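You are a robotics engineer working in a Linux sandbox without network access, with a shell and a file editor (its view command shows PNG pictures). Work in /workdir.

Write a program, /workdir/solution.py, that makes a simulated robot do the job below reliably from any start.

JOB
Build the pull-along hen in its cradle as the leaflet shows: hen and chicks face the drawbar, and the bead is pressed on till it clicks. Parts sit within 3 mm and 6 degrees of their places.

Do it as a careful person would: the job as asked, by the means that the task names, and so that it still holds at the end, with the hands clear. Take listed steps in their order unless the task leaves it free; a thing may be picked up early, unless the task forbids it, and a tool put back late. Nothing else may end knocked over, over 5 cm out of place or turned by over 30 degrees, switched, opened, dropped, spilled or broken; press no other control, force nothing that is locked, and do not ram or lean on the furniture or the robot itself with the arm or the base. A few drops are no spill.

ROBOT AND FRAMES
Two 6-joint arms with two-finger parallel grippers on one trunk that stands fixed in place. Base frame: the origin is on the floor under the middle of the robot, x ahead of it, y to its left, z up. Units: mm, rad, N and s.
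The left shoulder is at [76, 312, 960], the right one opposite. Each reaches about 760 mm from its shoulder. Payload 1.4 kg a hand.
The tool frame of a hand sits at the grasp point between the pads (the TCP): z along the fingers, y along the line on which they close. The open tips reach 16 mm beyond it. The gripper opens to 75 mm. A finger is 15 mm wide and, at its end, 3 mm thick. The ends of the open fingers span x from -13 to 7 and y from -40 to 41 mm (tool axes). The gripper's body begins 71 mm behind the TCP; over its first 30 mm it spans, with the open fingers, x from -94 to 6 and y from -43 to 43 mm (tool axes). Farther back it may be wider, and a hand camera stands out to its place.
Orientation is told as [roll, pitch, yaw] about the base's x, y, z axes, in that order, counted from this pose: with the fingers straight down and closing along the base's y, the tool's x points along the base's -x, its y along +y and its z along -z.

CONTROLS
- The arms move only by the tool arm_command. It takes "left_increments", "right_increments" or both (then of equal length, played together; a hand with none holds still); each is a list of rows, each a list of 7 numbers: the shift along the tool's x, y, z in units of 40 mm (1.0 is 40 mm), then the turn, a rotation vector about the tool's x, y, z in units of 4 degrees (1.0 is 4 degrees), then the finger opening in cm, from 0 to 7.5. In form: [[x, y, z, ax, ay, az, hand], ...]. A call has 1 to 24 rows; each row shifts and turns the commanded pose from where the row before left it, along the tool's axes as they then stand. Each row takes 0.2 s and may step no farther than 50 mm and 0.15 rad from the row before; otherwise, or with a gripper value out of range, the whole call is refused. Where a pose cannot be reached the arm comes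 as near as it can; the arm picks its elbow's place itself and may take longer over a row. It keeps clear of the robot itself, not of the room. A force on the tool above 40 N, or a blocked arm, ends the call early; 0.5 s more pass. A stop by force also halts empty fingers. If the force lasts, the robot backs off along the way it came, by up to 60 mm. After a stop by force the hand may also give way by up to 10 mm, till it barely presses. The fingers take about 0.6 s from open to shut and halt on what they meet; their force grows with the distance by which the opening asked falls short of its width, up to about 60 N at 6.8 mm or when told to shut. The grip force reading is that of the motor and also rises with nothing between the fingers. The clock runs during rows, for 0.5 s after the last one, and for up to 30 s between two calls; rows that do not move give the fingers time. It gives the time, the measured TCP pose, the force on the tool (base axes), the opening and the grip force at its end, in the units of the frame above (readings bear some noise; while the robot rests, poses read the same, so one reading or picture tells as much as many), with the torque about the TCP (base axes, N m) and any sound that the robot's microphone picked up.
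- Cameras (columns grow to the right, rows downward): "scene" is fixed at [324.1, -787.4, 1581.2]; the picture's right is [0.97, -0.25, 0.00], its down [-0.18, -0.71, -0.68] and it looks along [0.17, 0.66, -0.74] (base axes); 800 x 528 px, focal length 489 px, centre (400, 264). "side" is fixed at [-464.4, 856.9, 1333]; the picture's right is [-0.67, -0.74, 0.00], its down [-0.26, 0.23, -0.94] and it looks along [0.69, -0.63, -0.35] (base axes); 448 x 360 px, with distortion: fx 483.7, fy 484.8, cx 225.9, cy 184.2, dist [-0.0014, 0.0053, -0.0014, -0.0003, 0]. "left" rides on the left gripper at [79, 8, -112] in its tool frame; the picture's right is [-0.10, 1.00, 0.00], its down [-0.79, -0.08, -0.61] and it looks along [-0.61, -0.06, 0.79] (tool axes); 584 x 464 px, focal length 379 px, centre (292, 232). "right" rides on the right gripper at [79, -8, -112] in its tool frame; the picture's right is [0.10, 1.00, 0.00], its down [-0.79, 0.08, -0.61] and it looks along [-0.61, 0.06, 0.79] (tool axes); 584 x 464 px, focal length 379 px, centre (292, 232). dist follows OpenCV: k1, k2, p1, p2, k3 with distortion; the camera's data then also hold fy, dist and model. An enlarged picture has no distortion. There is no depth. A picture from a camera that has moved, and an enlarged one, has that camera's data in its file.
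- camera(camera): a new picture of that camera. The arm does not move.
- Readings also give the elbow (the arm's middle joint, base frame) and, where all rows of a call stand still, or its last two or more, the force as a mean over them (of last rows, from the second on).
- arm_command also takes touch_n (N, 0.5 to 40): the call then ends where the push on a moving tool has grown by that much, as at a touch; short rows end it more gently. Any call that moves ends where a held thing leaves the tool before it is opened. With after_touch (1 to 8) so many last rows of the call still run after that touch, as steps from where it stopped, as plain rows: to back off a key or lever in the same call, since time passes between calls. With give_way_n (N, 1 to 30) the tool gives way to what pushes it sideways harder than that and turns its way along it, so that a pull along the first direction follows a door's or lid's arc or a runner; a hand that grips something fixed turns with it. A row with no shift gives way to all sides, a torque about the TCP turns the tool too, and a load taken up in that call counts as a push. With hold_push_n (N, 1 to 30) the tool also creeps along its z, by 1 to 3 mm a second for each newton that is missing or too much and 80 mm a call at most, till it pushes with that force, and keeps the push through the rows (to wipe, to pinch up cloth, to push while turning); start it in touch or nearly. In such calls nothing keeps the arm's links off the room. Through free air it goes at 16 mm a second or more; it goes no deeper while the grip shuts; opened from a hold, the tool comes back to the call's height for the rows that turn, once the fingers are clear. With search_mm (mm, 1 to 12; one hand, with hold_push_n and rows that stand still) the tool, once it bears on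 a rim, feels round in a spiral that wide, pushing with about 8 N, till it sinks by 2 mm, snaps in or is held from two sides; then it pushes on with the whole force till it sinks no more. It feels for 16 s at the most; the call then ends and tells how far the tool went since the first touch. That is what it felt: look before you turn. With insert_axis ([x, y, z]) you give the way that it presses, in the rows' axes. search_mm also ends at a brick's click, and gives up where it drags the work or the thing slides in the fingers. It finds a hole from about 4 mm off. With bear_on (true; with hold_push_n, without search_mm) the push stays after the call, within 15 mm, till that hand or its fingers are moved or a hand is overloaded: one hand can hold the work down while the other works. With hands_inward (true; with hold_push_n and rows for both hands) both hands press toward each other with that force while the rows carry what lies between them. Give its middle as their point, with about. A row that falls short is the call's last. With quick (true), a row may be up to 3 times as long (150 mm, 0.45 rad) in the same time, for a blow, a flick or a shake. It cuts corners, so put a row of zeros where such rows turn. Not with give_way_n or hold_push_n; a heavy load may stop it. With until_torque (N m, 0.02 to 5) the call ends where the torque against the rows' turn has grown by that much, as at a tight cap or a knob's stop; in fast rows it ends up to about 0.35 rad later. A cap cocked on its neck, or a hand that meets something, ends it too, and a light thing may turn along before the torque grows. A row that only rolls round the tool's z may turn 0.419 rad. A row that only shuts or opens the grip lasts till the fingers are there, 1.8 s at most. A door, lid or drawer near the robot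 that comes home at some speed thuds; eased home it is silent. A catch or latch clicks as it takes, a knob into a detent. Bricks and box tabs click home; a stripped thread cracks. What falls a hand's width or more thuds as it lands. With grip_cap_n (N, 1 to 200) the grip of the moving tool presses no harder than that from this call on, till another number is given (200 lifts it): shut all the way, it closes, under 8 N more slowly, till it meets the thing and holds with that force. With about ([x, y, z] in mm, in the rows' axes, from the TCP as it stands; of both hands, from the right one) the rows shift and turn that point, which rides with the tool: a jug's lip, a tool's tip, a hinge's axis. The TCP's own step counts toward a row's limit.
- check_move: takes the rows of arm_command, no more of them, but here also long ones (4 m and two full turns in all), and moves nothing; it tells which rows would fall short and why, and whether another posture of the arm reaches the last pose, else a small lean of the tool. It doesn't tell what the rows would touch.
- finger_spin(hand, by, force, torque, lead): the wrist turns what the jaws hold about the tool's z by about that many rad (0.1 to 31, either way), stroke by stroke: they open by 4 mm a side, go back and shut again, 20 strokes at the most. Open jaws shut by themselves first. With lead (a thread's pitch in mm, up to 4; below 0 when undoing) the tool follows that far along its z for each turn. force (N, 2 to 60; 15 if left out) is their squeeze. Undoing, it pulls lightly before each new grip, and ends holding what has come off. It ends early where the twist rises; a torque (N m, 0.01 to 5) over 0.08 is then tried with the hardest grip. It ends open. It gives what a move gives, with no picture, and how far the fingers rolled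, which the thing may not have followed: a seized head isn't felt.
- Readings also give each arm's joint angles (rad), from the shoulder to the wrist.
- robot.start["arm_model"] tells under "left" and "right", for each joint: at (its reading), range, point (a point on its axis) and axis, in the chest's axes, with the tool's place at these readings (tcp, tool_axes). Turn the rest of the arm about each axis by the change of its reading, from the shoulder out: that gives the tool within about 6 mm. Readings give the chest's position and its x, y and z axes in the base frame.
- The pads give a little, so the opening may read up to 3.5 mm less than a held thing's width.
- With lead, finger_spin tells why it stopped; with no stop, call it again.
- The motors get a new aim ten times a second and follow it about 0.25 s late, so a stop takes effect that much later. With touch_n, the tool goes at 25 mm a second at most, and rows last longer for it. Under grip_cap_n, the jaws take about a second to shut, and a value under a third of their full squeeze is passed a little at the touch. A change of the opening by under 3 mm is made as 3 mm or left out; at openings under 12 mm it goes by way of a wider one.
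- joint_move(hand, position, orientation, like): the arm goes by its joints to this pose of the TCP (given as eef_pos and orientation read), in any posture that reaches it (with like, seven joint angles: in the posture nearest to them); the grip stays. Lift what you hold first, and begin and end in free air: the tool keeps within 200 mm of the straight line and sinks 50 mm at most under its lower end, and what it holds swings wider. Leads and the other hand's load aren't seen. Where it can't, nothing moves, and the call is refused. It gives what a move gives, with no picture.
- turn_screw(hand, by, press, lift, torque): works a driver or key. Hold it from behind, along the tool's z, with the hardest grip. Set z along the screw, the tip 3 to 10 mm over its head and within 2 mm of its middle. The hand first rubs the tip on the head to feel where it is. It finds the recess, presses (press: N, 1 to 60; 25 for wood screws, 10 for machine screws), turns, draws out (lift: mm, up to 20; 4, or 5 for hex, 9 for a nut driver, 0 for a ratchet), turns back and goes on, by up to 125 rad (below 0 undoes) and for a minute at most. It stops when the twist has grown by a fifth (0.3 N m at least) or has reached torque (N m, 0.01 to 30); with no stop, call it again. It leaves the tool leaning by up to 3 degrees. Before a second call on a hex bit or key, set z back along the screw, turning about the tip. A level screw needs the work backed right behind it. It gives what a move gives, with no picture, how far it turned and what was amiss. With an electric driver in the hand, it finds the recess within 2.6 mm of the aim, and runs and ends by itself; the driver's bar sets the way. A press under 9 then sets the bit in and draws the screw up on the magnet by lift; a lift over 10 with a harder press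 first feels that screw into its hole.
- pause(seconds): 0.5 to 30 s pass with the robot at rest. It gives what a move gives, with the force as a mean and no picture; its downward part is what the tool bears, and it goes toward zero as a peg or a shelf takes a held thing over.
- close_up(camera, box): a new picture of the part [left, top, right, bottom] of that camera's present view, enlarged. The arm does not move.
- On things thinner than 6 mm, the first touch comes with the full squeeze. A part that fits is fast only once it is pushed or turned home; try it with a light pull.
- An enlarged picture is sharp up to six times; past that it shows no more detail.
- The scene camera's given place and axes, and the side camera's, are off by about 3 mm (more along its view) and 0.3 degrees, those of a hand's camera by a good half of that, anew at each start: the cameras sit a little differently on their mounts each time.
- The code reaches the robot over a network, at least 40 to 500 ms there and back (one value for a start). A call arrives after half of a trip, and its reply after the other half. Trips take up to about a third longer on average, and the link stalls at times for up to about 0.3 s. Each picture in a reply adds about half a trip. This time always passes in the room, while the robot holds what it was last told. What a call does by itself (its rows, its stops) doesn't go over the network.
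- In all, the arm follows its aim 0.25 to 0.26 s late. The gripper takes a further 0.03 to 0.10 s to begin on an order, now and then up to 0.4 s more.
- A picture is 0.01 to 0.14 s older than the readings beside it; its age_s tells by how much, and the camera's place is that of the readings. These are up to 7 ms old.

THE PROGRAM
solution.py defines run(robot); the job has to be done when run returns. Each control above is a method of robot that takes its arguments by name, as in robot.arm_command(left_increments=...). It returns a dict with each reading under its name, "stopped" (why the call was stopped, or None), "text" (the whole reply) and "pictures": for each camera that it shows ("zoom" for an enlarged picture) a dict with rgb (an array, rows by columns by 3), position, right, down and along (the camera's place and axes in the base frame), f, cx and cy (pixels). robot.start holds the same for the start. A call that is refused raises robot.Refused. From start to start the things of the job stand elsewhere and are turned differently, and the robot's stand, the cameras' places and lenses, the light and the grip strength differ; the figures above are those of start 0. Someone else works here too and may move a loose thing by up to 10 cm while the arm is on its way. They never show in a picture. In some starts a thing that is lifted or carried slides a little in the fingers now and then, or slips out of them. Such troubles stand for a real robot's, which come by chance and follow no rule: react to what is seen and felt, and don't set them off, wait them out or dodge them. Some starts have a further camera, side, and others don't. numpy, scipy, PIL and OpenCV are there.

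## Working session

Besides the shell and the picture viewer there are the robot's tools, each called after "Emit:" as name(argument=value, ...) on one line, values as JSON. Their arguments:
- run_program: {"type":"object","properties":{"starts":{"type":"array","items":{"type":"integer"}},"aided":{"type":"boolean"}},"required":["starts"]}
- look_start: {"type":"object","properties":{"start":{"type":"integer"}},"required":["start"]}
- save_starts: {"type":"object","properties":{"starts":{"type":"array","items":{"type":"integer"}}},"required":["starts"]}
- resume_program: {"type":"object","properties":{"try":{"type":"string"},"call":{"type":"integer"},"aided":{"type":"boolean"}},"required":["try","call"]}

Start 0 reads:
t: 0.0
left_eef_pos: [254.5, 471.5, 994.8]
left_orientation: [0.01, 0.002, 0.005]
left_ft_force: [0.4, 0.5, 0.1]
left_moment: [0.01, 0.01, -0.01]
left_finger_gap: 75.0
left_grip_force: 0.0
left_joint angles: [-0.62, 0.079, 0.0, 1.686, 1.374, 1.58, -0.614]
left_elbow: [93.2, 323.0, 1223.0]
right_eef_pos: [267.6, -454.0, 995.4]
right_orientation: [-0.005, 0.003, -0.005]
right_ft_force: [1.0, -0.2, 0.8]
right_moment: [-0.03, -0.01, -0.03]
right_finger_gap: 75.0
right_grip_force: 0.0
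right_joint angles: [-0.546, 0.087, 0.0, 1.674, 1.379, 1.578, -0.541]
right_elbow: [97.0, -321.9, 1223.2]
chest position: [-0.1, 0.0, 959.9]
chest axes: [[1.0, -0.0004, 0.0], [0.0004, 1.0, 0.0], [0.0, 0.0, 1.0]]
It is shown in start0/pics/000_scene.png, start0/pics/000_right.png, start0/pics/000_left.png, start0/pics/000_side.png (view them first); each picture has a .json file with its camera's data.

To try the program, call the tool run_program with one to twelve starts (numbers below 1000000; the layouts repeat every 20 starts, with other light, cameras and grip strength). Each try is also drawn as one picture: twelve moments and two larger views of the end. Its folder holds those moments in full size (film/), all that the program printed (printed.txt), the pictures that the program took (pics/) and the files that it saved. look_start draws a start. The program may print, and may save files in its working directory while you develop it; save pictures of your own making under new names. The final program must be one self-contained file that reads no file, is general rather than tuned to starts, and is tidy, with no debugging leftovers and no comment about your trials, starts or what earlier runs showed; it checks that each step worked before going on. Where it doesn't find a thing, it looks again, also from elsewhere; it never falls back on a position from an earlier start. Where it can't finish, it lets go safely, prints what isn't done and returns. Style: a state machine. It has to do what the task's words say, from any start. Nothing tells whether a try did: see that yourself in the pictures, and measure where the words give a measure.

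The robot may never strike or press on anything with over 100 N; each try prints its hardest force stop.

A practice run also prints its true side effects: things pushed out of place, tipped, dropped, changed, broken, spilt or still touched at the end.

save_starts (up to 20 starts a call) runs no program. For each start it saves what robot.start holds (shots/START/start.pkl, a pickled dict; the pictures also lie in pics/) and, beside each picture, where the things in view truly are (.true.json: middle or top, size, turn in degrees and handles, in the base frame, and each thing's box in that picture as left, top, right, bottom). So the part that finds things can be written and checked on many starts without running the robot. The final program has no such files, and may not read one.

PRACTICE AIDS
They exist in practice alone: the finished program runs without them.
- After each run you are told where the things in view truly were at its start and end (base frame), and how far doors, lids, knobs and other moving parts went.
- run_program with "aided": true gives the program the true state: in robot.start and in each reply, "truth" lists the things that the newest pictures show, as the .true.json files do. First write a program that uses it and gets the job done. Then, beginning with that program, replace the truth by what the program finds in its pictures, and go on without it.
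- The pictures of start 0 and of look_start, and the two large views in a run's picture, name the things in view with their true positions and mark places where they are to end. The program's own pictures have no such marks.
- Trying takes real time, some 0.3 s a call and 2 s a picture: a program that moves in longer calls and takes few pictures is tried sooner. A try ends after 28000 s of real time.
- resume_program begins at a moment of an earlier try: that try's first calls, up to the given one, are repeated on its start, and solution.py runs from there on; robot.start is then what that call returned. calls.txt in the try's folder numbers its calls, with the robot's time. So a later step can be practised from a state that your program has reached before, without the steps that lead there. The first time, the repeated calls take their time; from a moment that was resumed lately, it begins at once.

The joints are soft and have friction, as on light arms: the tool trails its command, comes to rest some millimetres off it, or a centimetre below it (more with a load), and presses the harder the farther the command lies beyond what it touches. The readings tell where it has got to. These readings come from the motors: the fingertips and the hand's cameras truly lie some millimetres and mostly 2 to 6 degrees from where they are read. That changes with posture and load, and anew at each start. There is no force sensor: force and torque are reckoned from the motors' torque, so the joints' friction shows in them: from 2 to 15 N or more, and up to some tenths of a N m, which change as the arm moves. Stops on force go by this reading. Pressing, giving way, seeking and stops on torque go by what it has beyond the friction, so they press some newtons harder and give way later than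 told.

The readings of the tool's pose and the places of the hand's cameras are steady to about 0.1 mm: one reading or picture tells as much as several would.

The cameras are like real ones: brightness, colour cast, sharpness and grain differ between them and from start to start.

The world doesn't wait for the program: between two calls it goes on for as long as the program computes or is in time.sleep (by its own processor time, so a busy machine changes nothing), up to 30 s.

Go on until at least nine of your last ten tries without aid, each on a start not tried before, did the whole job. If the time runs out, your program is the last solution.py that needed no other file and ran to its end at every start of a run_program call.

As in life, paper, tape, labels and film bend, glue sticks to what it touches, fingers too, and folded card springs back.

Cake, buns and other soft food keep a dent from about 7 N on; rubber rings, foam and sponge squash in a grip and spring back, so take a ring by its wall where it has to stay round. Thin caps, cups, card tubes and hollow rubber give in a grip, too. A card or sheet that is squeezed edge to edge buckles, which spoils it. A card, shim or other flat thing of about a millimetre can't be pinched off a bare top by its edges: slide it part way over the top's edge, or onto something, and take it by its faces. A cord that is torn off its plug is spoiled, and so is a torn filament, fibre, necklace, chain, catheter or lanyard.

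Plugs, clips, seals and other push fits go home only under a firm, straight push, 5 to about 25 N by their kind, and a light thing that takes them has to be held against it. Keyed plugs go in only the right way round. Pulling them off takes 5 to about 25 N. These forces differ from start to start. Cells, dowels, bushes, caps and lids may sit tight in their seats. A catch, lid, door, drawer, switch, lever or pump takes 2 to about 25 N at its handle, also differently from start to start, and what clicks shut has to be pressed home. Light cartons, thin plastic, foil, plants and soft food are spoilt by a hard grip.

```bash
cd /workdir; ls -laR . | head -60; for f in start0/pics/*.json; do echo $f; cat $f; echo; done; nproc; free -g; python3 -V
```

```text
.:
total 16
drwxr-xr-x  4 agent agent 4096 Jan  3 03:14 .
drwxr-xr-x 22 root  root  4096 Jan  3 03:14 ..
drwxr-xr-x  2 agent agent 4096 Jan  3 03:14 pics
drwxr-xr-x  3 agent agent 4096 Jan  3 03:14 start0

./pics:
total 8
drwxr-xr-x 2 agent agent 4096 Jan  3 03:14 .
drwxr-xr-x 4 agent agent 4096 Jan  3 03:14 ..

./start0:
total 12
drwxr-xr-x 3 agent agent 4096 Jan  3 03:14 .
drwxr-xr-x 4 agent agent 4096 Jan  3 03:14 ..
drwxr-xr-x 2 agent agent 4096 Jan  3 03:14 pics

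./start0/pics:
total 1616
drwxr-xr-x 2 agent agent   4096 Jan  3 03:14 .
drwxr-xr-x 3 agent agent   4096 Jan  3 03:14 ..
-rw-r--r-- 1 agent agent    195 Jan  1  1970 000_left.json
-rw-r--r-- 1 agent agent 397262 Jan  1  1970 000_left.png
-rw-r--r-- 1 agent agent    198 Jan  1  1970 000_right.json
-rw-r--r-- 1 agent agent 360703 Jan  1  1970 000_right.png
-rw-r--r-- 1 agent agent    194 Jan  1  1970 000_scene.json
-rw-r--r-- 1 agent agent 582831 Jan  1  1970 000_scene.png
-rw-r--r-- 1 agent agent    275 Jan  1  1970 000_side.json
-rw-r--r-- 1 agent agent 281522 Jan  1  1970 000_side.png
start0/pics/000_left.json
{"position": [174.5, 476.4, 1106.3], "right": [0.0936, 0.9955, 0.0094], "down": [0.7882, -0.08, 0.6103], "along": [0.6083, -0.0497, -0.7922], "f": 379.0, "cx": 292.0, "cy": 232.0, "age_s": 0.028}
start0/pics/000_right.json
{"position": [188.0, -459.9, 1108.1], "right": [-0.0914, 0.9958, -0.0058], "down": [0.7889, 0.0759, 0.6098], "along": [0.6077, 0.0511, -0.7926], "f": 379.0, "cx": 292.0, "cy": 232.0, "age_s": 0.034}
start0/pics/000_scene.json
{"position": [324.1, -787.4, 1581.2], "right": [0.9682, -0.25, 0.0], "down": [-0.1838, -0.7118, -0.678], "along": [0.1695, 0.6564, -0.7351], "f": 488.6, "cx": 400.0, "cy": 264.0, "age_s": 0.116}
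start0/pics/000_side.json
{"position": [-464.4, 856.9, 1333.0], "right": [-0.673, -0.7396, 0.0], "down": [-0.2557, 0.2327, -0.9383], "along": [0.694, -0.6315, -0.3458], "f": 483.7, "cx": 225.9, "cy": 184.2, "fy": 484.8, "dist": [-0.0014, 0.0053, -0.0014, -0.0003, 0], "model": "radial", "age_s": 0.11}
2
               total        used        free      shared  buff/cache   available
Mem:               3           0           3           0           0           3
Swap:              0           0           0
Python 3.13.15
```

View /workdir/start0/pics/000_scene.png

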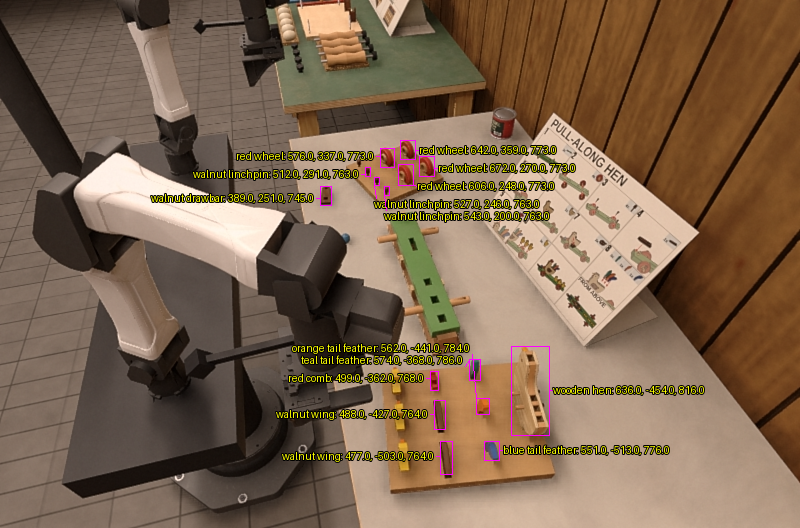

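View /workdir/start0/pics/000_right.png

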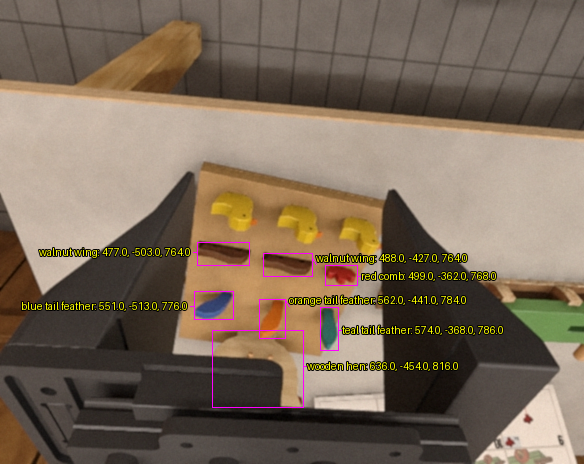

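View /workdir/start0/pics/000_left.png

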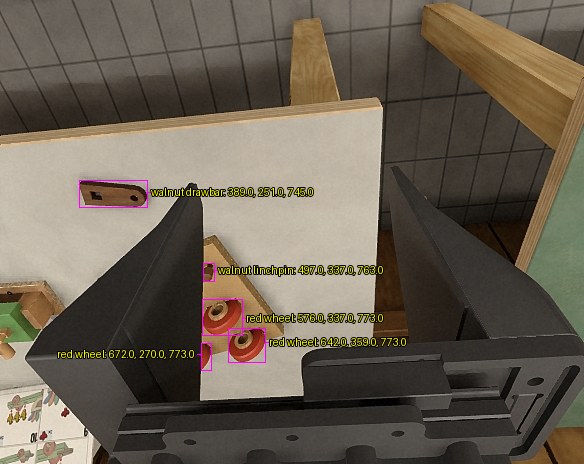

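View /workdir/start0/pics/000_side.png

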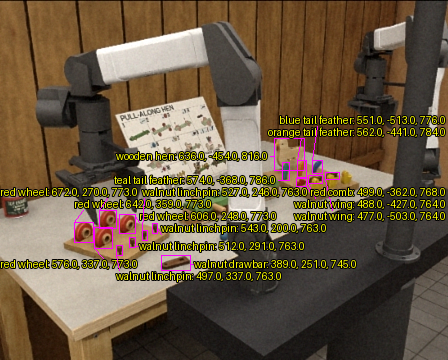

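Emit:
save_starts(starts=[0,1,2,3,4,5,6,7,8,9,10,11,12,13,14,15,16,17,18,19])

```text
shots/0: start.pkl, pics/000_scene.true.json, pics/000_right.true.json, pics/000_left.true.json, pics/000_side.true.json
shots/1: start.pkl, pics/000_scene.true.json, pics/000_right.true.json, pics/000_left.true.json, pics/000_side.true.json
shots/2: start.pkl, pics/000_scene.true.json, pics/000_right.true.json, pics/000_left.true.json, pics/000_side.true.json
shots/3: start.pkl, pics/000_scene.true.json, pics/000_right.true.json, pics/000_left.true.json, pics/000_side.true.json
shots/4: start.pkl, pics/000_scene.true.json, pics/000_right.true.json, pics/000_left.true.json, pics/000_side.true.json
shots/5: start.pkl, pics/000_scene.true.json, pics/000_right.true.json, pics/000_left.true.json, pics/000_side.true.json
shots/6: start.pkl, pics/000_scene.true.json, pics/000_right.true.json, pics/000_left.true.json, pics/000_side.true.json
shots/7: start.pkl, pics/000_scene.true.json, pics/000_right.true.json, pics/000_left.true.json, pics/000_side.true.json
shots/8: start.pkl, pics/000_scene.true.json, pics/000_right.true.json, pics/000_left.true.json, pics/000_side.true.json
shots/9: start.pkl, pics/000_scene.true.json, pics/000_right.true.json, pics/000_left.true.json, pics/000_side.true.json
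shots/10: start.pkl, pics/000_scene.true.json, pics/000_right.true.json, pics/000_left.true.json, pics/000_side.true.json
shots/11: start.pkl, pics/000_scene.true.json, pics/000_right.true.json, pics/000_left.true.json, pics/000_side.true.json
shots/12: start.pkl, pics/000_scene.true.json, pics/000_right.true.json, pics/000_left.true.json, pics/000_side.true.json
shots/13: start.pkl, pics/000_scene.true.json, pics/000_right.true.json, pics/000_left.true.json, pics/000_side.true.json
shots/14: start.pkl, pics/000_scene.true.json, pics/000_right.true.json, pics/000_left.true.json, pics/000_side.true.json
shots/15: start.pkl, pics/000_scene.true.json, pics/000_right.true.json, pics/000_left.true.json, pics/000_side.true.json
shots/16: start.pkl, pics/000_scene.true.json, pics/000_right.true.json, pics/000_left.true.json, pics/000_side.true.json
shots/17: start.pkl, pics/000_scene.true.json, pics/000_right.true.json, pics/000_left.true.json, pics/000_side.true.json
shots/18: start.pkl, pics/000_scene.true.json, pics/000_right.true.json, pics/000_left.true.json, pics/000_side.true.json
shots/19: start.pkl, pics/000_scene.true.json, pics/000_right.true.json, pics/000_left.true.json, pics/000_side.true.json
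```

```bash
cd /workdir; ls -R shots | head -40; cat shots/0/pics/*scene*.true.json 2>/dev/null || cat shots/0/*scene*.true.json
```

```text
shots:
0
1
10
11
12
13
14
15
16
17
18
19
2
3
4
5
6
7
8
9

shots/0:
pics
start.pkl

shots/0/pics:
000_left.json
000_left.png
000_left.true.json
000_right.json
000_right.png
000_right.true.json
000_scene.json
000_scene.png
000_scene.true.json
000_side.json
000_side.png
000_side.true.json

{"time_s": 0.0, "things": [{"name": "red wheel", "centre": [576.0, 337.0, 773.0], "size": [54.0, 24.0, 54.0], "yaw": -71.0, "tilt": 0, "foot_top_z": [746.0, 800.0], "box": [380, 148, 394, 167]}, {"name": "walnut linchpin", "centre": [497.0, 337.0, 763.0], "size": [13.0, 13.0, 35.0], "yaw": -71.0, "tilt": 0, "foot_top_z": [746.0, 781.0]}, {"name": "red wheel", "centre": [606.0, 248.0, 773.0], "size": [54.0, 24.0, 54.0], "yaw": -71.0, "tilt": 0, "foot_top_z": [746.0, 800.0], "box": [398, 164, 413, 185]}, {"name": "walnut linchpin", "centre": [512.0, 291.0, 763.0], "size": [13.0, 13.0, 35.0], "yaw": -71.0, "tilt": 0, "foot_top_z": [746.0, 781.0], "box": [365, 167, 370, 176]}, {"name": "red wheel", "centre": [642.0, 359.0, 773.0], "size": [54.0, 24.0, 54.0], "yaw": -71.0, "tilt": 0, "foot_top_z": [746.0, 800.0], "box": [400, 140, 415, 159]}, {"name": "walnut linchpin", "centre": [527.0, 246.0, 763.0], "size": [13.0, 13.0, 35.0], "yaw": -71.0, "tilt": 0, "foot_top_z": [746.0, 781.0], "box": [374, 177, 379, 185]}, {"name": "red wheel", "centre": [672.0, 270.0, 773.0], "size": [54.0, 24.0, 54.0], "yaw": -71.0, "tilt": 0, "foot_top_z": [746.0, 800.0], "box": [419, 156, 434, 176]}, {"name": "walnut linchpin", "centre": [543.0, 200.0, 763.0], "size": [13.0, 13.0, 35.0], "yaw": -71.0, "tilt": 0, "foot_top_z": [746.0, 781.0], "box": [384, 186, 389, 195]}, {"name":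 "walnut drawbar", "centre": [389.0, 251.0, 745.0], "size": [70.0, 28.0, 10.0], "yaw": -100.0, "tilt": 0, "foot_top_z": [740.0, 750.0], "box": [320, 186, 331, 205]}, {"name": "wooden hen", "centre": [636.0, -454.0, 816.0], "size": [132.0, 50.0, 138.0], "yaw": -99.0, "tilt": 0, "foot_top_z": [747.0, 885.0], "box": [511, 346, 549, 435]}, {"name": "walnut wing", "centre": [488.0, -427.0, 764.0], "size": [58.0, 10.0, 37.0], "yaw": -99.0, "tilt": 0, "foot_top_z": [746.0, 783.0], "box": [434, 400, 445, 429]}, {"name": "walnut wing", "centre": [477.0, -503.0, 764.0], "size": [58.0, 10.0, 37.0], "yaw": -99.0, "tilt": 0, "foot_top_z": [746.0, 783.0], "box": [440, 441, 452, 474]}, {"name": "red comb", "centre": [499.0, -362.0, 768.0], "size": [38.0, 10.0, 35.0], "yaw": -99.0, "tilt": 0, "foot_top_z": [751.0, 786.0], "box": [430, 371, 438, 390]}, {"name": "teal tail feather", "centre": [574.0, -368.0, 786.0], "size": [21.0, 10.0, 75.0], "yaw": -99.0, "tilt": 0, "foot_top_z": [748.0, 823.0], "box": [469, 359, 480, 380]}, {"name": "orange tail feather", "centre": [562.0, -441.0, 784.0], "size": [31.0, 10.0, 71.0], "yaw": -99.0, "tilt": 0, "foot_top_z": [748.0, 819.0], "box": [476, 398, 489, 414]}, {"name": "blue tail feather", "centre": [551.0, -513.0, 776.0], "size": [41.0, 10.0, 56.0], "yaw": -99.0, "tilt": 3, "foot_top_z": [747.0, 805.0], "box": [484, 441, 499, 460]}]}
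```

```bash
cd /workdir; cat > solution.py <<'E'
import numpy as np
from PIL import Image
def run(robot):
    s=robot.start
    for k,v in s.items():
        if k!='pictures': print(k, repr(v)[:3000])
    boxes={'leaf':[480,105,710,350],'leafa':[490,120,620,230],'leafb':[570,160,700,270],'leafc':[485,195,615,305],'leafd':[545,240,665,345],'chassis':[350,200,500,370],'chassisa':[370,205,460,290],'chassisb':[395,270,485,360],'tray1':[345,130,445,215],'tray2':[380,335,565,500],'bead':[305,175,385,255]}
    for n,b in boxes.items():
        r=robot.close_up(camera='scene',box=b)
        p=r['pictures']
        print(n,{k:{kk:(vv.shape if kk=='rgb' else vv) for kk,vv in v.items()} for k,v in p.items()}, r['text'][:500])
        Image.fromarray(p['zoom']['rgb']).save(n+'.png')
E
python3 -c "
import pickle
s=pickle.load(open('shots/0/start.pkl','rb'))
for k,v in s.items():
    if k!='pictures': print(k, repr(v)[:5000])
"
python3 - <<'E'
from PIL import Image
for k in range(2):
    W=Image.new('RGB',(1600,528*3))
    for i in range(6):
        im=Image.open(f'/workdir/shots/{k*6+i}/pics/000_scene.png')
        W.paste(im,((i%2)*800,(i//2)*528))
    W.save(f'/tmp/m{k}.png')
E
```

```text
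stopped None
text 't: 0.0\nleft_eef_pos: [254.5, 471.5, 994.8]\nleft_orientation: [0.01, 0.002, 0.005]\nleft_ft_force: [0.4, 0.5, 0.1]\nleft_moment: [0.01, 0.01, -0.01]\nleft_finger_gap: 75.0\nleft_grip_force: 0.0\nleft_joint angles: [-0.62, 0.079, 0.0, 1.686, 1.374, 1.58, -0.614]\nleft_elbow: [93.2, 323.0, 1223.0]\nright_eef_pos: [267.6, -454.0, 995.4]\nright_orientation: [-0.005, 0.003, -0.005]\nright_ft_force: [1.0, -0.2, 0.8]\nright_moment: [-0.03, -0.01, -0.03]\nright_finger_gap: 75.0\nright_grip_force: 0.0\nright_joint angles: [-0.546, 0.087, 0.0, 1.674, 1.379, 1.578, -0.541]\nright_elbow: [97.0, -321.9, 1223.2]\nchest position: [-0.1, 0.0, 959.9]\nchest axes: [[1.0, -0.0004, 0.0], [0.0004, 1.0, 0.0], [0.0, 0.0, 1.0]]'
t 0.0
left_eef_pos [254.5, 471.5, 994.8]
left_orientation [0.01, 0.002, 0.005]
left_ft_force [0.4, 0.5, 0.1]
left_moment [0.01, 0.01, -0.01]
left_finger_gap 75.0
left_grip_force 0.0
left_joint angles [-0.62, 0.079, 0.0, 1.686, 1.374, 1.58, -0.614]
left_elbow [93.2, 323.0, 1223.0]
right_eef_pos [267.6, -454.0, 995.4]
right_orientation [-0.005, 0.003, -0.005]
right_ft_force [1.0, -0.2, 0.8]
right_moment [-0.03, -0.01, -0.03]
right_finger_gap 75.0
right_grip_force 0.0
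right_joint angles [-0.546, 0.087, 0.0, 1.674, 1.379, 1.578, -0.541]
right_elbow [97.0, -321.9, 1223.2]
chest position [-0.1, 0.0, 959.9]
chest axes [[1.0, -0.0004, 0.0], [0.0004, 1.0, 0.0], [0.0, 0.0, 1.0]]
arm_model {'left': {'at': [-0.61872, 0.07802, 0.0, 1.68616, 1.37305, 1.5797, -0.61366], 'range': [[-2.58309, 3.01942], [-1.53589, 2.05949], [0.0, 0.0], [0.03491, 3.05433], [-1.53589, 1.53589], [0.03491, 3.10669], [-2.05949, 2.05949]], 'point': [[60.0, 300.0, -40.9], [76.3, 311.6, 0.0], [76.3, 311.6, 0.0], [93.1, 323.5, 263.2], [298.3, 469.7, 275.0], [330.7, 492.8, 201.2], [298.5, 470.2, 165.7]], 'axis': [[0.0, 0.0, -1.0], [-0.58, 0.8146, 0.0], [0.0, 0.0, 0.0], [-0.58, 0.8146, 0.0], [-0.58, 0.8146, 0.0], [0.8146, 0.58, 0.0043], [0.0017, -0.0098, 1.0]], 'slides': [False, False, False, False, False, False, False], 'tcp': [254.3, 471.3, 34.8], 'tool_axes': [[-1.0, -0.0051, 0.0016], [-0.0051, 0.9999, 0.0098], [-0.0017, 0.0098, -1.0]]}, 'right': {'at': [-0.54576, 0.08744, 0.0, 1.67464, 1.37898, 1.57743, -0.5407], 'range': [[-2.58309, 3.01942], [-1.53589, 2.05949], [0.0, 0.0], [0.03491, 3.05433], [-1.53589, 1.53589], [0.03491, 3.10669], [-2.05949, 2.05949]], 'point': [[60.0, -300.0, -40.9], [77.1, -310.4, 0.0], [77.1, -310.4, 0.0], [96.8, -322.3, 263.0], [312.1, -453.1, 275.3], [345.9, -473.7, 201.4], [312.1, -453.4, 166.0]], 'axis': [[0.0, 0.0, 1.0], [0.5191, 0.8547, 0.0], [0.0, 0.0, 0.0], [0.5191, 0.8547, 0.0], [0.5191, 0.8547, 0.0], [-0.8547, 0.5191, -0.0006], [-0.0029, -0.006, -1.0]], 'slides': [False, False, False, False, False, False, False], 'tcp': [267.7, -453.9, 35.2], 'tool_axes': [[-1.0, 0.005, 0.0028], [0.005, 1.0, -0.006], [-0.0029, -0.006, -1.0]]}}
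```

Emit:
run_program(starts=[0], aided=true)

```text
start 0: the program ran to its end; ended at 6 s after 11 calls; force stops 0; side effects: none; picture: runs/002_start0/film.png
truly, at the start (base frame, mm): red wheel middle [576.0, 337.0, 773.0], turned -71.0 degrees; walnut linchpin middle [497.0, 337.0, 763.0], turned -71.0 degrees; red wheel middle [606.0, 248.0, 773.0], turned -71.0 degrees; walnut linchpin middle [512.0, 291.0, 763.0], turned -71.0 degrees; red wheel middle [642.0, 359.0, 773.0], turned -71.0 degrees; walnut linchpin middle [527.0, 246.0, 763.0], turned -71.0 degrees; red wheel middle [672.0, 270.0, 773.0], turned -71.0 degrees; walnut linchpin middle [543.0, 200.0, 763.0], turned -71.0 degrees; walnut drawbar middle [389.0, 251.0, 745.0], turned -100.0 degrees; wooden hen middle [636.0, -454.0, 816.0], turned -99.0 degrees; walnut wing middle [488.0, -427.0, 764.0], turned -99.0 degrees; walnut wing middle [477.0, -503.0, 764.0], turned -99.0 degrees; red comb middle [499.0, -362.0, 768.0], turned -99.0 degrees; teal tail feather middle [574.0, -368.0, 786.0], turned -99.0 degrees; orange tail feather middle [562.0, -441.0, 784.0], turned -99.0 degrees; blue tail feather middle [551.0, -513.0, 776.0], turned -99.0 degrees
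truly, at the end (base frame, mm): red wheel middle [576.0, 337.0, 773.0], turned -71.0 degrees; walnut linchpin middle [497.0, 337.0, 763.0], turned -71.0 degrees; red wheel middle [606.0, 248.0, 773.0], turned -71.0 degrees; walnut linchpin middle [512.0, 291.0, 763.0], turned -71.0 degrees; red wheel middle [642.0, 359.0, 773.0], turned -71.0 degrees; walnut linchpin middle [527.0, 246.0, 763.0], turned -71.0 degrees; red wheel middle [672.0, 270.0, 773.0], turned -71.0 degrees; walnut linchpin middle [543.0, 200.0, 763.0], turned -71.0 degrees; walnut drawbar middle [389.0, 251.0, 745.0], turned -100.0 degrees; wooden hen middle [636.0, -454.0, 816.0], turned -99.0 degrees; walnut wing middle [488.0, -427.0, 764.0], turned -99.0 degrees; walnut wing middle [477.0, -503.0, 764.0], turned -99.0 degrees; red comb middle [499.0, -362.0, 768.0], turned -99.0 degrees; teal tail feather middle [574.0, -368.0, 786.0], turned -99.0 degrees; orange tail feather middle [562.0, -441.0, 784.0], turned -99.0 degrees; blue tail feather middle [551.0, -513.0, 776.0], turned -99.0 degrees
'right': array([ 0.9682, -0.25  ,  0.    ]), 'down': array([-0.1838, -0.7118, -0.678 ]), 'along': array([ 0.1695,  0.6564, -0.7351]), 'f': 2345.5, 'cx': -320.0, 'cy': 331.2, 'age_s': 0.055, 'rgb': (528, 800, 3)}} 4.80 times; it has an f, cx and cy of its own
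leafd {'zoom': {'position': array([ 324.1, -787.4, 1581.2]), 'right': array([ 0.9682, -0.25  ,  0.    ]), 'down': array([-0.1838, -0.7118, -0.678 ]), 'along': array([ 0.1695,  0.6564, -0.7351]), 'f': 2457.2, 'cx': -630.9, 'cy': 120.7, 'age_s': 0.078, 'rgb': (528, 800, 3)}} 5.03 times; it has an f, cx and cy of its own
chassis {'zoom': {'position': array([ 324.1, -787.4, 1581.2]), 'right': array([ 0.9682, -0.25  ,  0.    ]), 'down': array([-0.1838, -0.7118, -0.678 ]), 'along': array([ 0.1695,  0.6564, -0.7351]), 'f': 1517.7, 'cx': 322.4, 'cy': 198.8, 'age_s': 0.056, 'rgb': (528, 800, 3)}} 3.11 times; it has an f, cx and cy of its own
chassisa {'zoom': {'position': array([ 324.1, -787.4, 1581.2]), 'right': array([ 0.9682, -0.25  ,  0.    ]), 'down': array([-0.1838, -0.7118, -0.678 ]), 'along': array([ 0.1695,  0.6564, -0.7351]), 'f': 3035.4, 'cx': 306.8, 'cy': 366.5, 'age_s': 0.11, 'rgb': (528, 800, 3)}} 6.21 times; it has an f, cx and cy of its own
chassisb {'zoom': {'position': array([ 324.1, -787.4, 1581.2]), 'right': array([ 0.9682, -0.25  ,  0.    ]), 'down': array([-0.1838, -0.7118, -0.678 ]), 'along': array([ 0.1695,  0.6564, -0.7351]), 'f': 2866.7, 'cx': 165.3, 'cy': -35.2, 'age_s': 0.117, 'rgb': (528, 800, 3)}} 5.87 times; it has an f, cx and cy of its own
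tray1 {'zoom': {'position': array([ 324.1, -787.4, 1581.2]), 'right': array([ 0.9682, -0.25  ,  0.    ]), 'down': array([-0.1838, -0.7118, -0.678 ]), 'along': array([ 0.1695,  0.6564, -0.7351]), 'f': 3035.4, 'cx': 431.1, 'cy': 832.4, 'age_s': 0.114, 'rgb': (528, 800, 3)}} 6.21 times; it has an f, cx and cy of its own
tray2 {'zoom': {'position': array([ 324.1, -787.4, 1581.2]), 'right': array([ 0.9682, -0.25  ,  0.    ]), 'down': array([-0.1838, -0.7118, -0.678 ]), 'along': array([ 0.1695,  0.6564, -0.7351]), 'f': 1563.7, 'cx': 168.0, 'cy': -227.2, 'age_s': 0.101, 'rgb': (528, 800, 3)}} 3.20 times; it has an f, cx and cy of its own
bead {'zoom': {'position': array([ 324.1, -787.4, 1581.2]), 'right': array([ 0.9682, -0.25  ,  0.    ]), 'down': array([-0.1838, -0.7118, -0.678 ]), 'along': array([ 0.1695,  0.6564, -0.7351]), 'f': 3225.1, 'cx': 763.0, 'cy': 587.4, 'age_s': 0.099, 'rgb': (528, 800, 3)}} 6.60 times; it has an f, cx and cy of its own
```

```bash
cd /workdir; ls -R runs | head -80; cat runs/002_start0/calls.txt
```

```text
runs:
002_start0

runs/002_start0:
bead.png
calls.txt
chassis.png
chassisa.png
chassisb.png
film
film.png
leaf.png
leafa.png
leafb.png
leafc.png
leafd.png
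pics
printed.txt
solution.py
tray1.png
tray2.png

runs/002_start0/film:
00_0s.png
01_0s.png
02_0s.png
03_5s.png
04_5s.png
05_5s.png
06_5s.png
07_5s.png
08_5s.png
09_6s.png
10_6s.png
11_6s.png

runs/002_start0/pics:
000_left.json
000_left.png
000_right.json
000_right.png
000_scene.json
000_scene.png
000_side.json
000_side.png
001_zoom.json
001_zoom.png
002_zoom.json
002_zoom.png
003_zoom.json
003_zoom.png
004_zoom.json
004_zoom.png
005_zoom.json
005_zoom.png
006_zoom.json
006_zoom.png
007_zoom.json
007_zoom.png
008_zoom.json
008_zoom.png
009_zoom.json
009_zoom.png
010_zoom.json
010_zoom.png
011_zoom.json
011_zoom.png
1 0.1 s close_up
2 0.7 s close_up
3 1.2 s close_up
4 1.7 s close_up
5 2.2 s close_up
6 2.7 s close_up
7 3.2 s close_up
8 3.7 s close_up
9 4.3 s close_up
10 4.8 s close_up
11 5.3 s close_up
```

View /workdir/runs/002_start0/film.png

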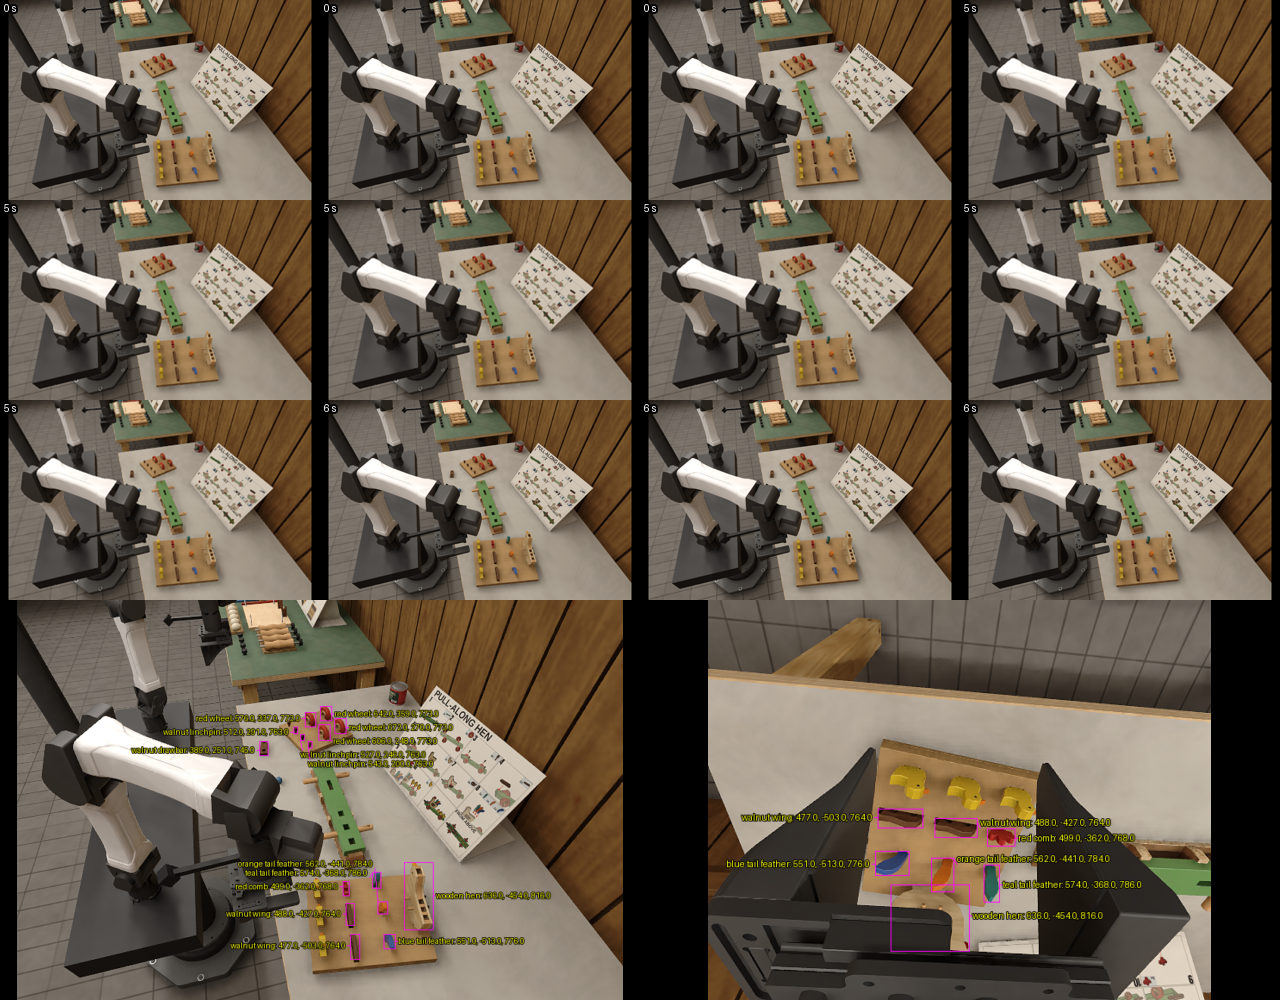

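View /tmp/m0.png

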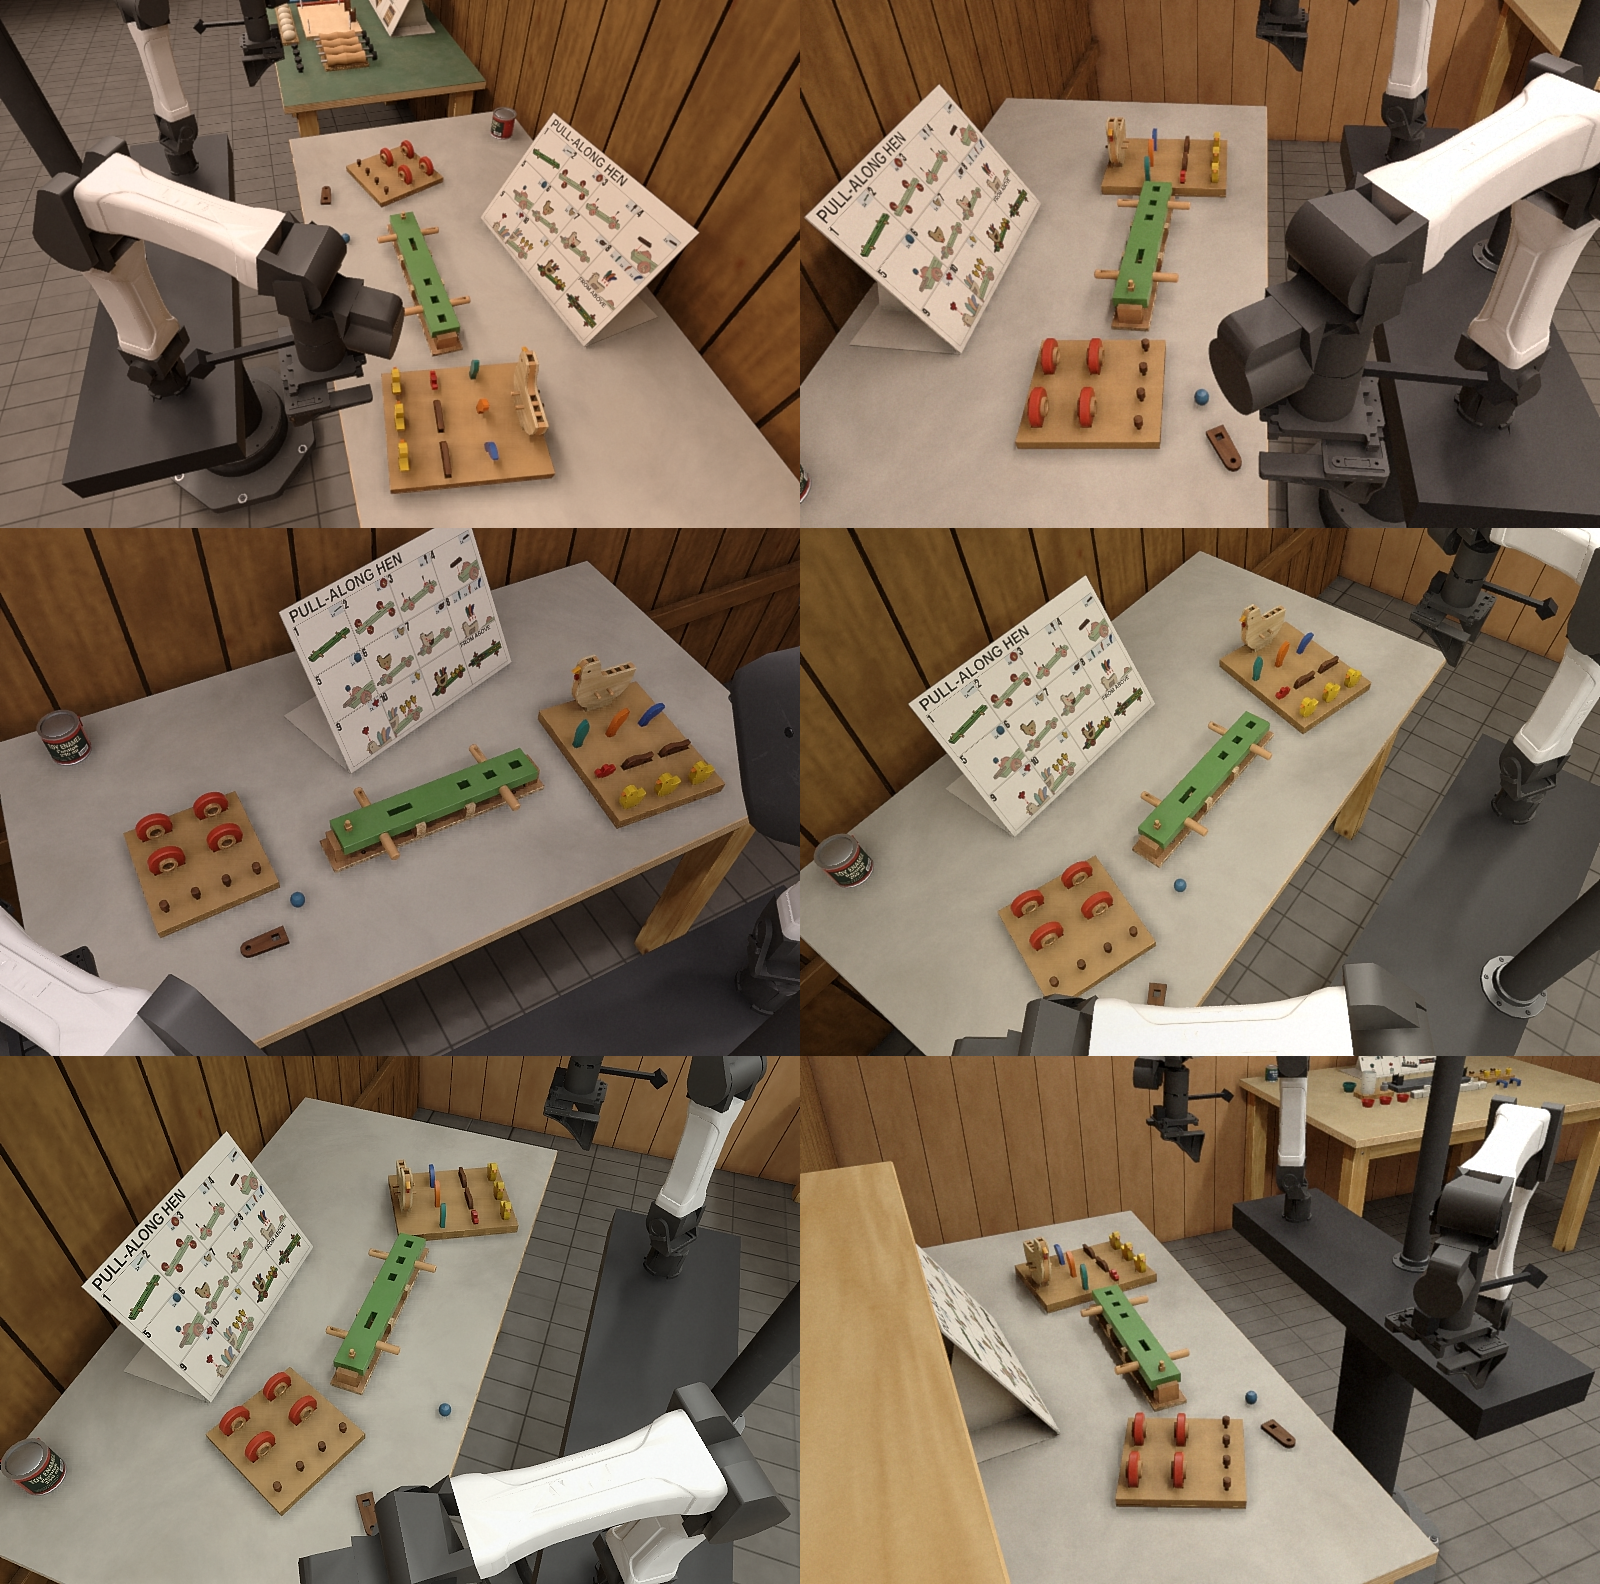

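```bash
cd /workdir; cat > solution.py <<'E'
import numpy as np
from PIL import Image
def run(robot):
    boxes={'leaf':[275,0,520,245],'leafa':[280,55,410,141],'leafb':[380,15,510,101],'leafc':[300,115,430,201],'leafd':[400,75,530,161],'leafe':[320,160,450,246],'chassisa':[315,255,445,341],'chassisb':[425,205,555,291],'tray1a':[125,255,255,341],'tray1b':[150,325,280,411],'tray2a':[550,115,680,201],'tray2b':[560,165,700,257],'tray2c':[600,210,730,296],'bead':[215,350,345,436]}
    for n,b in boxes.items():
        r=robot.close_up(camera='scene',box=b)
        p=r['pictures']
        Image.fromarray(p['zoom']['rgb']).save(n+'.png')
E
```

```text
(no output)
```

Emit:
run_program(starts=[2])

```text
start 2: the program ran to its end; ended at 5 s after 14 calls; force stops 0; side effects: none; picture: runs/003_start2/film.png
truly, at the start (base frame, mm): red wheel middle [633.0, 325.0, 773.0], turned -89.0 degrees; walnut linchpin middle [558.0, 349.0, 763.0], turned -89.0 degrees; red wheel middle [636.0, 232.0, 773.0], turned -89.0 degrees; walnut linchpin middle [559.0, 301.0, 763.0], turned -89.0 degrees; red wheel middle [703.0, 327.0, 773.0], turned -89.0 degrees; walnut linchpin middle [560.0, 253.0, 763.0], turned -89.0 degrees; red wheel middle [706.0, 233.0, 773.0], turned -89.0 degrees; walnut linchpin middle [561.0, 205.0, 763.0], turned -89.0 degrees; walnut drawbar middle [451.0, 236.0, 745.0], turned -91.0 degrees; wooden hen middle [633.0, -471.0, 816.0], turned -94.0 degrees; walnut wing middle [483.0, -458.0, 764.0], turned -94.0 degrees; walnut wing middle [478.0, -534.0, 764.0], turned -94.0 degrees; red comb middle [488.0, -392.0, 768.0], turned -94.0 degrees; teal tail feather middle [563.0, -391.0, 786.0], turned -94.0 degrees; orange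 tail feather middle [558.0, -464.0, 784.0], turned -94.0 degrees; blue tail feather middle [553.0, -538.0, 776.0], turned -94.0 degrees
truly, at the end (base frame, mm): red wheel middle [633.0, 325.0, 773.0], turned -89.0 degrees; walnut linchpin middle [558.0, 349.0, 763.0], turned -89.0 degrees; red wheel middle [636.0, 232.0, 773.0], turned -89.0 degrees; walnut linchpin middle [559.0, 301.0, 763.0], turned -89.0 degrees; red wheel middle [703.0, 327.0, 773.0], turned -89.0 degrees; walnut linchpin middle [560.0, 253.0, 763.0], turned -89.0 degrees; red wheel middle [706.0, 233.0, 773.0], turned -89.0 degrees; walnut linchpin middle [561.0, 205.0, 763.0], turned -89.0 degrees; walnut drawbar middle [451.0, 236.0, 745.0], turned -91.0 degrees; wooden hen middle [633.0, -471.0, 816.0], turned -94.0 degrees; walnut wing middle [483.0, -458.0, 764.0], turned -94.0 degrees; walnut wing middle [478.0, -534.0, 764.0], turned -94.0 degrees; red comb middle [488.0, -392.0, 768.0], turned -94.0 degrees; teal tail feather middle [563.0, -391.0, 786.0], turned -94.0 degrees; orange tail feather middle [558.0, -464.0, 784.0], turned -94.0 degrees; blue tail feather middle [553.0, -538.0, 776.0], turned -94.0 degrees
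```

```bash
cd /workdir; cat > mont.py <<'E'
import sys
from PIL import Image, ImageDraw
def mont(out,files,cols=2,scale=1.0,label=True):
    ims=[Image.open(f).convert('RGB') for f in files]
    ims=[i.resize((int(i.width*scale),int(i.height*scale)),Image.LANCZOS) for i in ims]
    w=max(i.width for i in ims);h=max(i.height for i in ims)
    W=Image.new('RGB',(w*cols,h*((len(ims)+cols-1)//cols)))
    for k,i in enumerate(ims):
        if label: ImageDraw.Draw(i).text((3,3),files[k].split('/')[-1],fill=(255,255,0))
        W.paste(i,((k%cols)*w,(k//cols)*h))
    W.save(out)
if __name__=='__main__':
    mont(sys.argv[1],sys.argv[4:],int(sys.argv[2]),float(sys.argv[3]))
E
cd runs/003_start2; python3 ../../mont.py /tmp/a.png 2 1 leaf*.png;  python3 ../../mont.py /tmp/b.png 2 1 chassis*.png tray*.png bead.png
```

```text
(no output)
```

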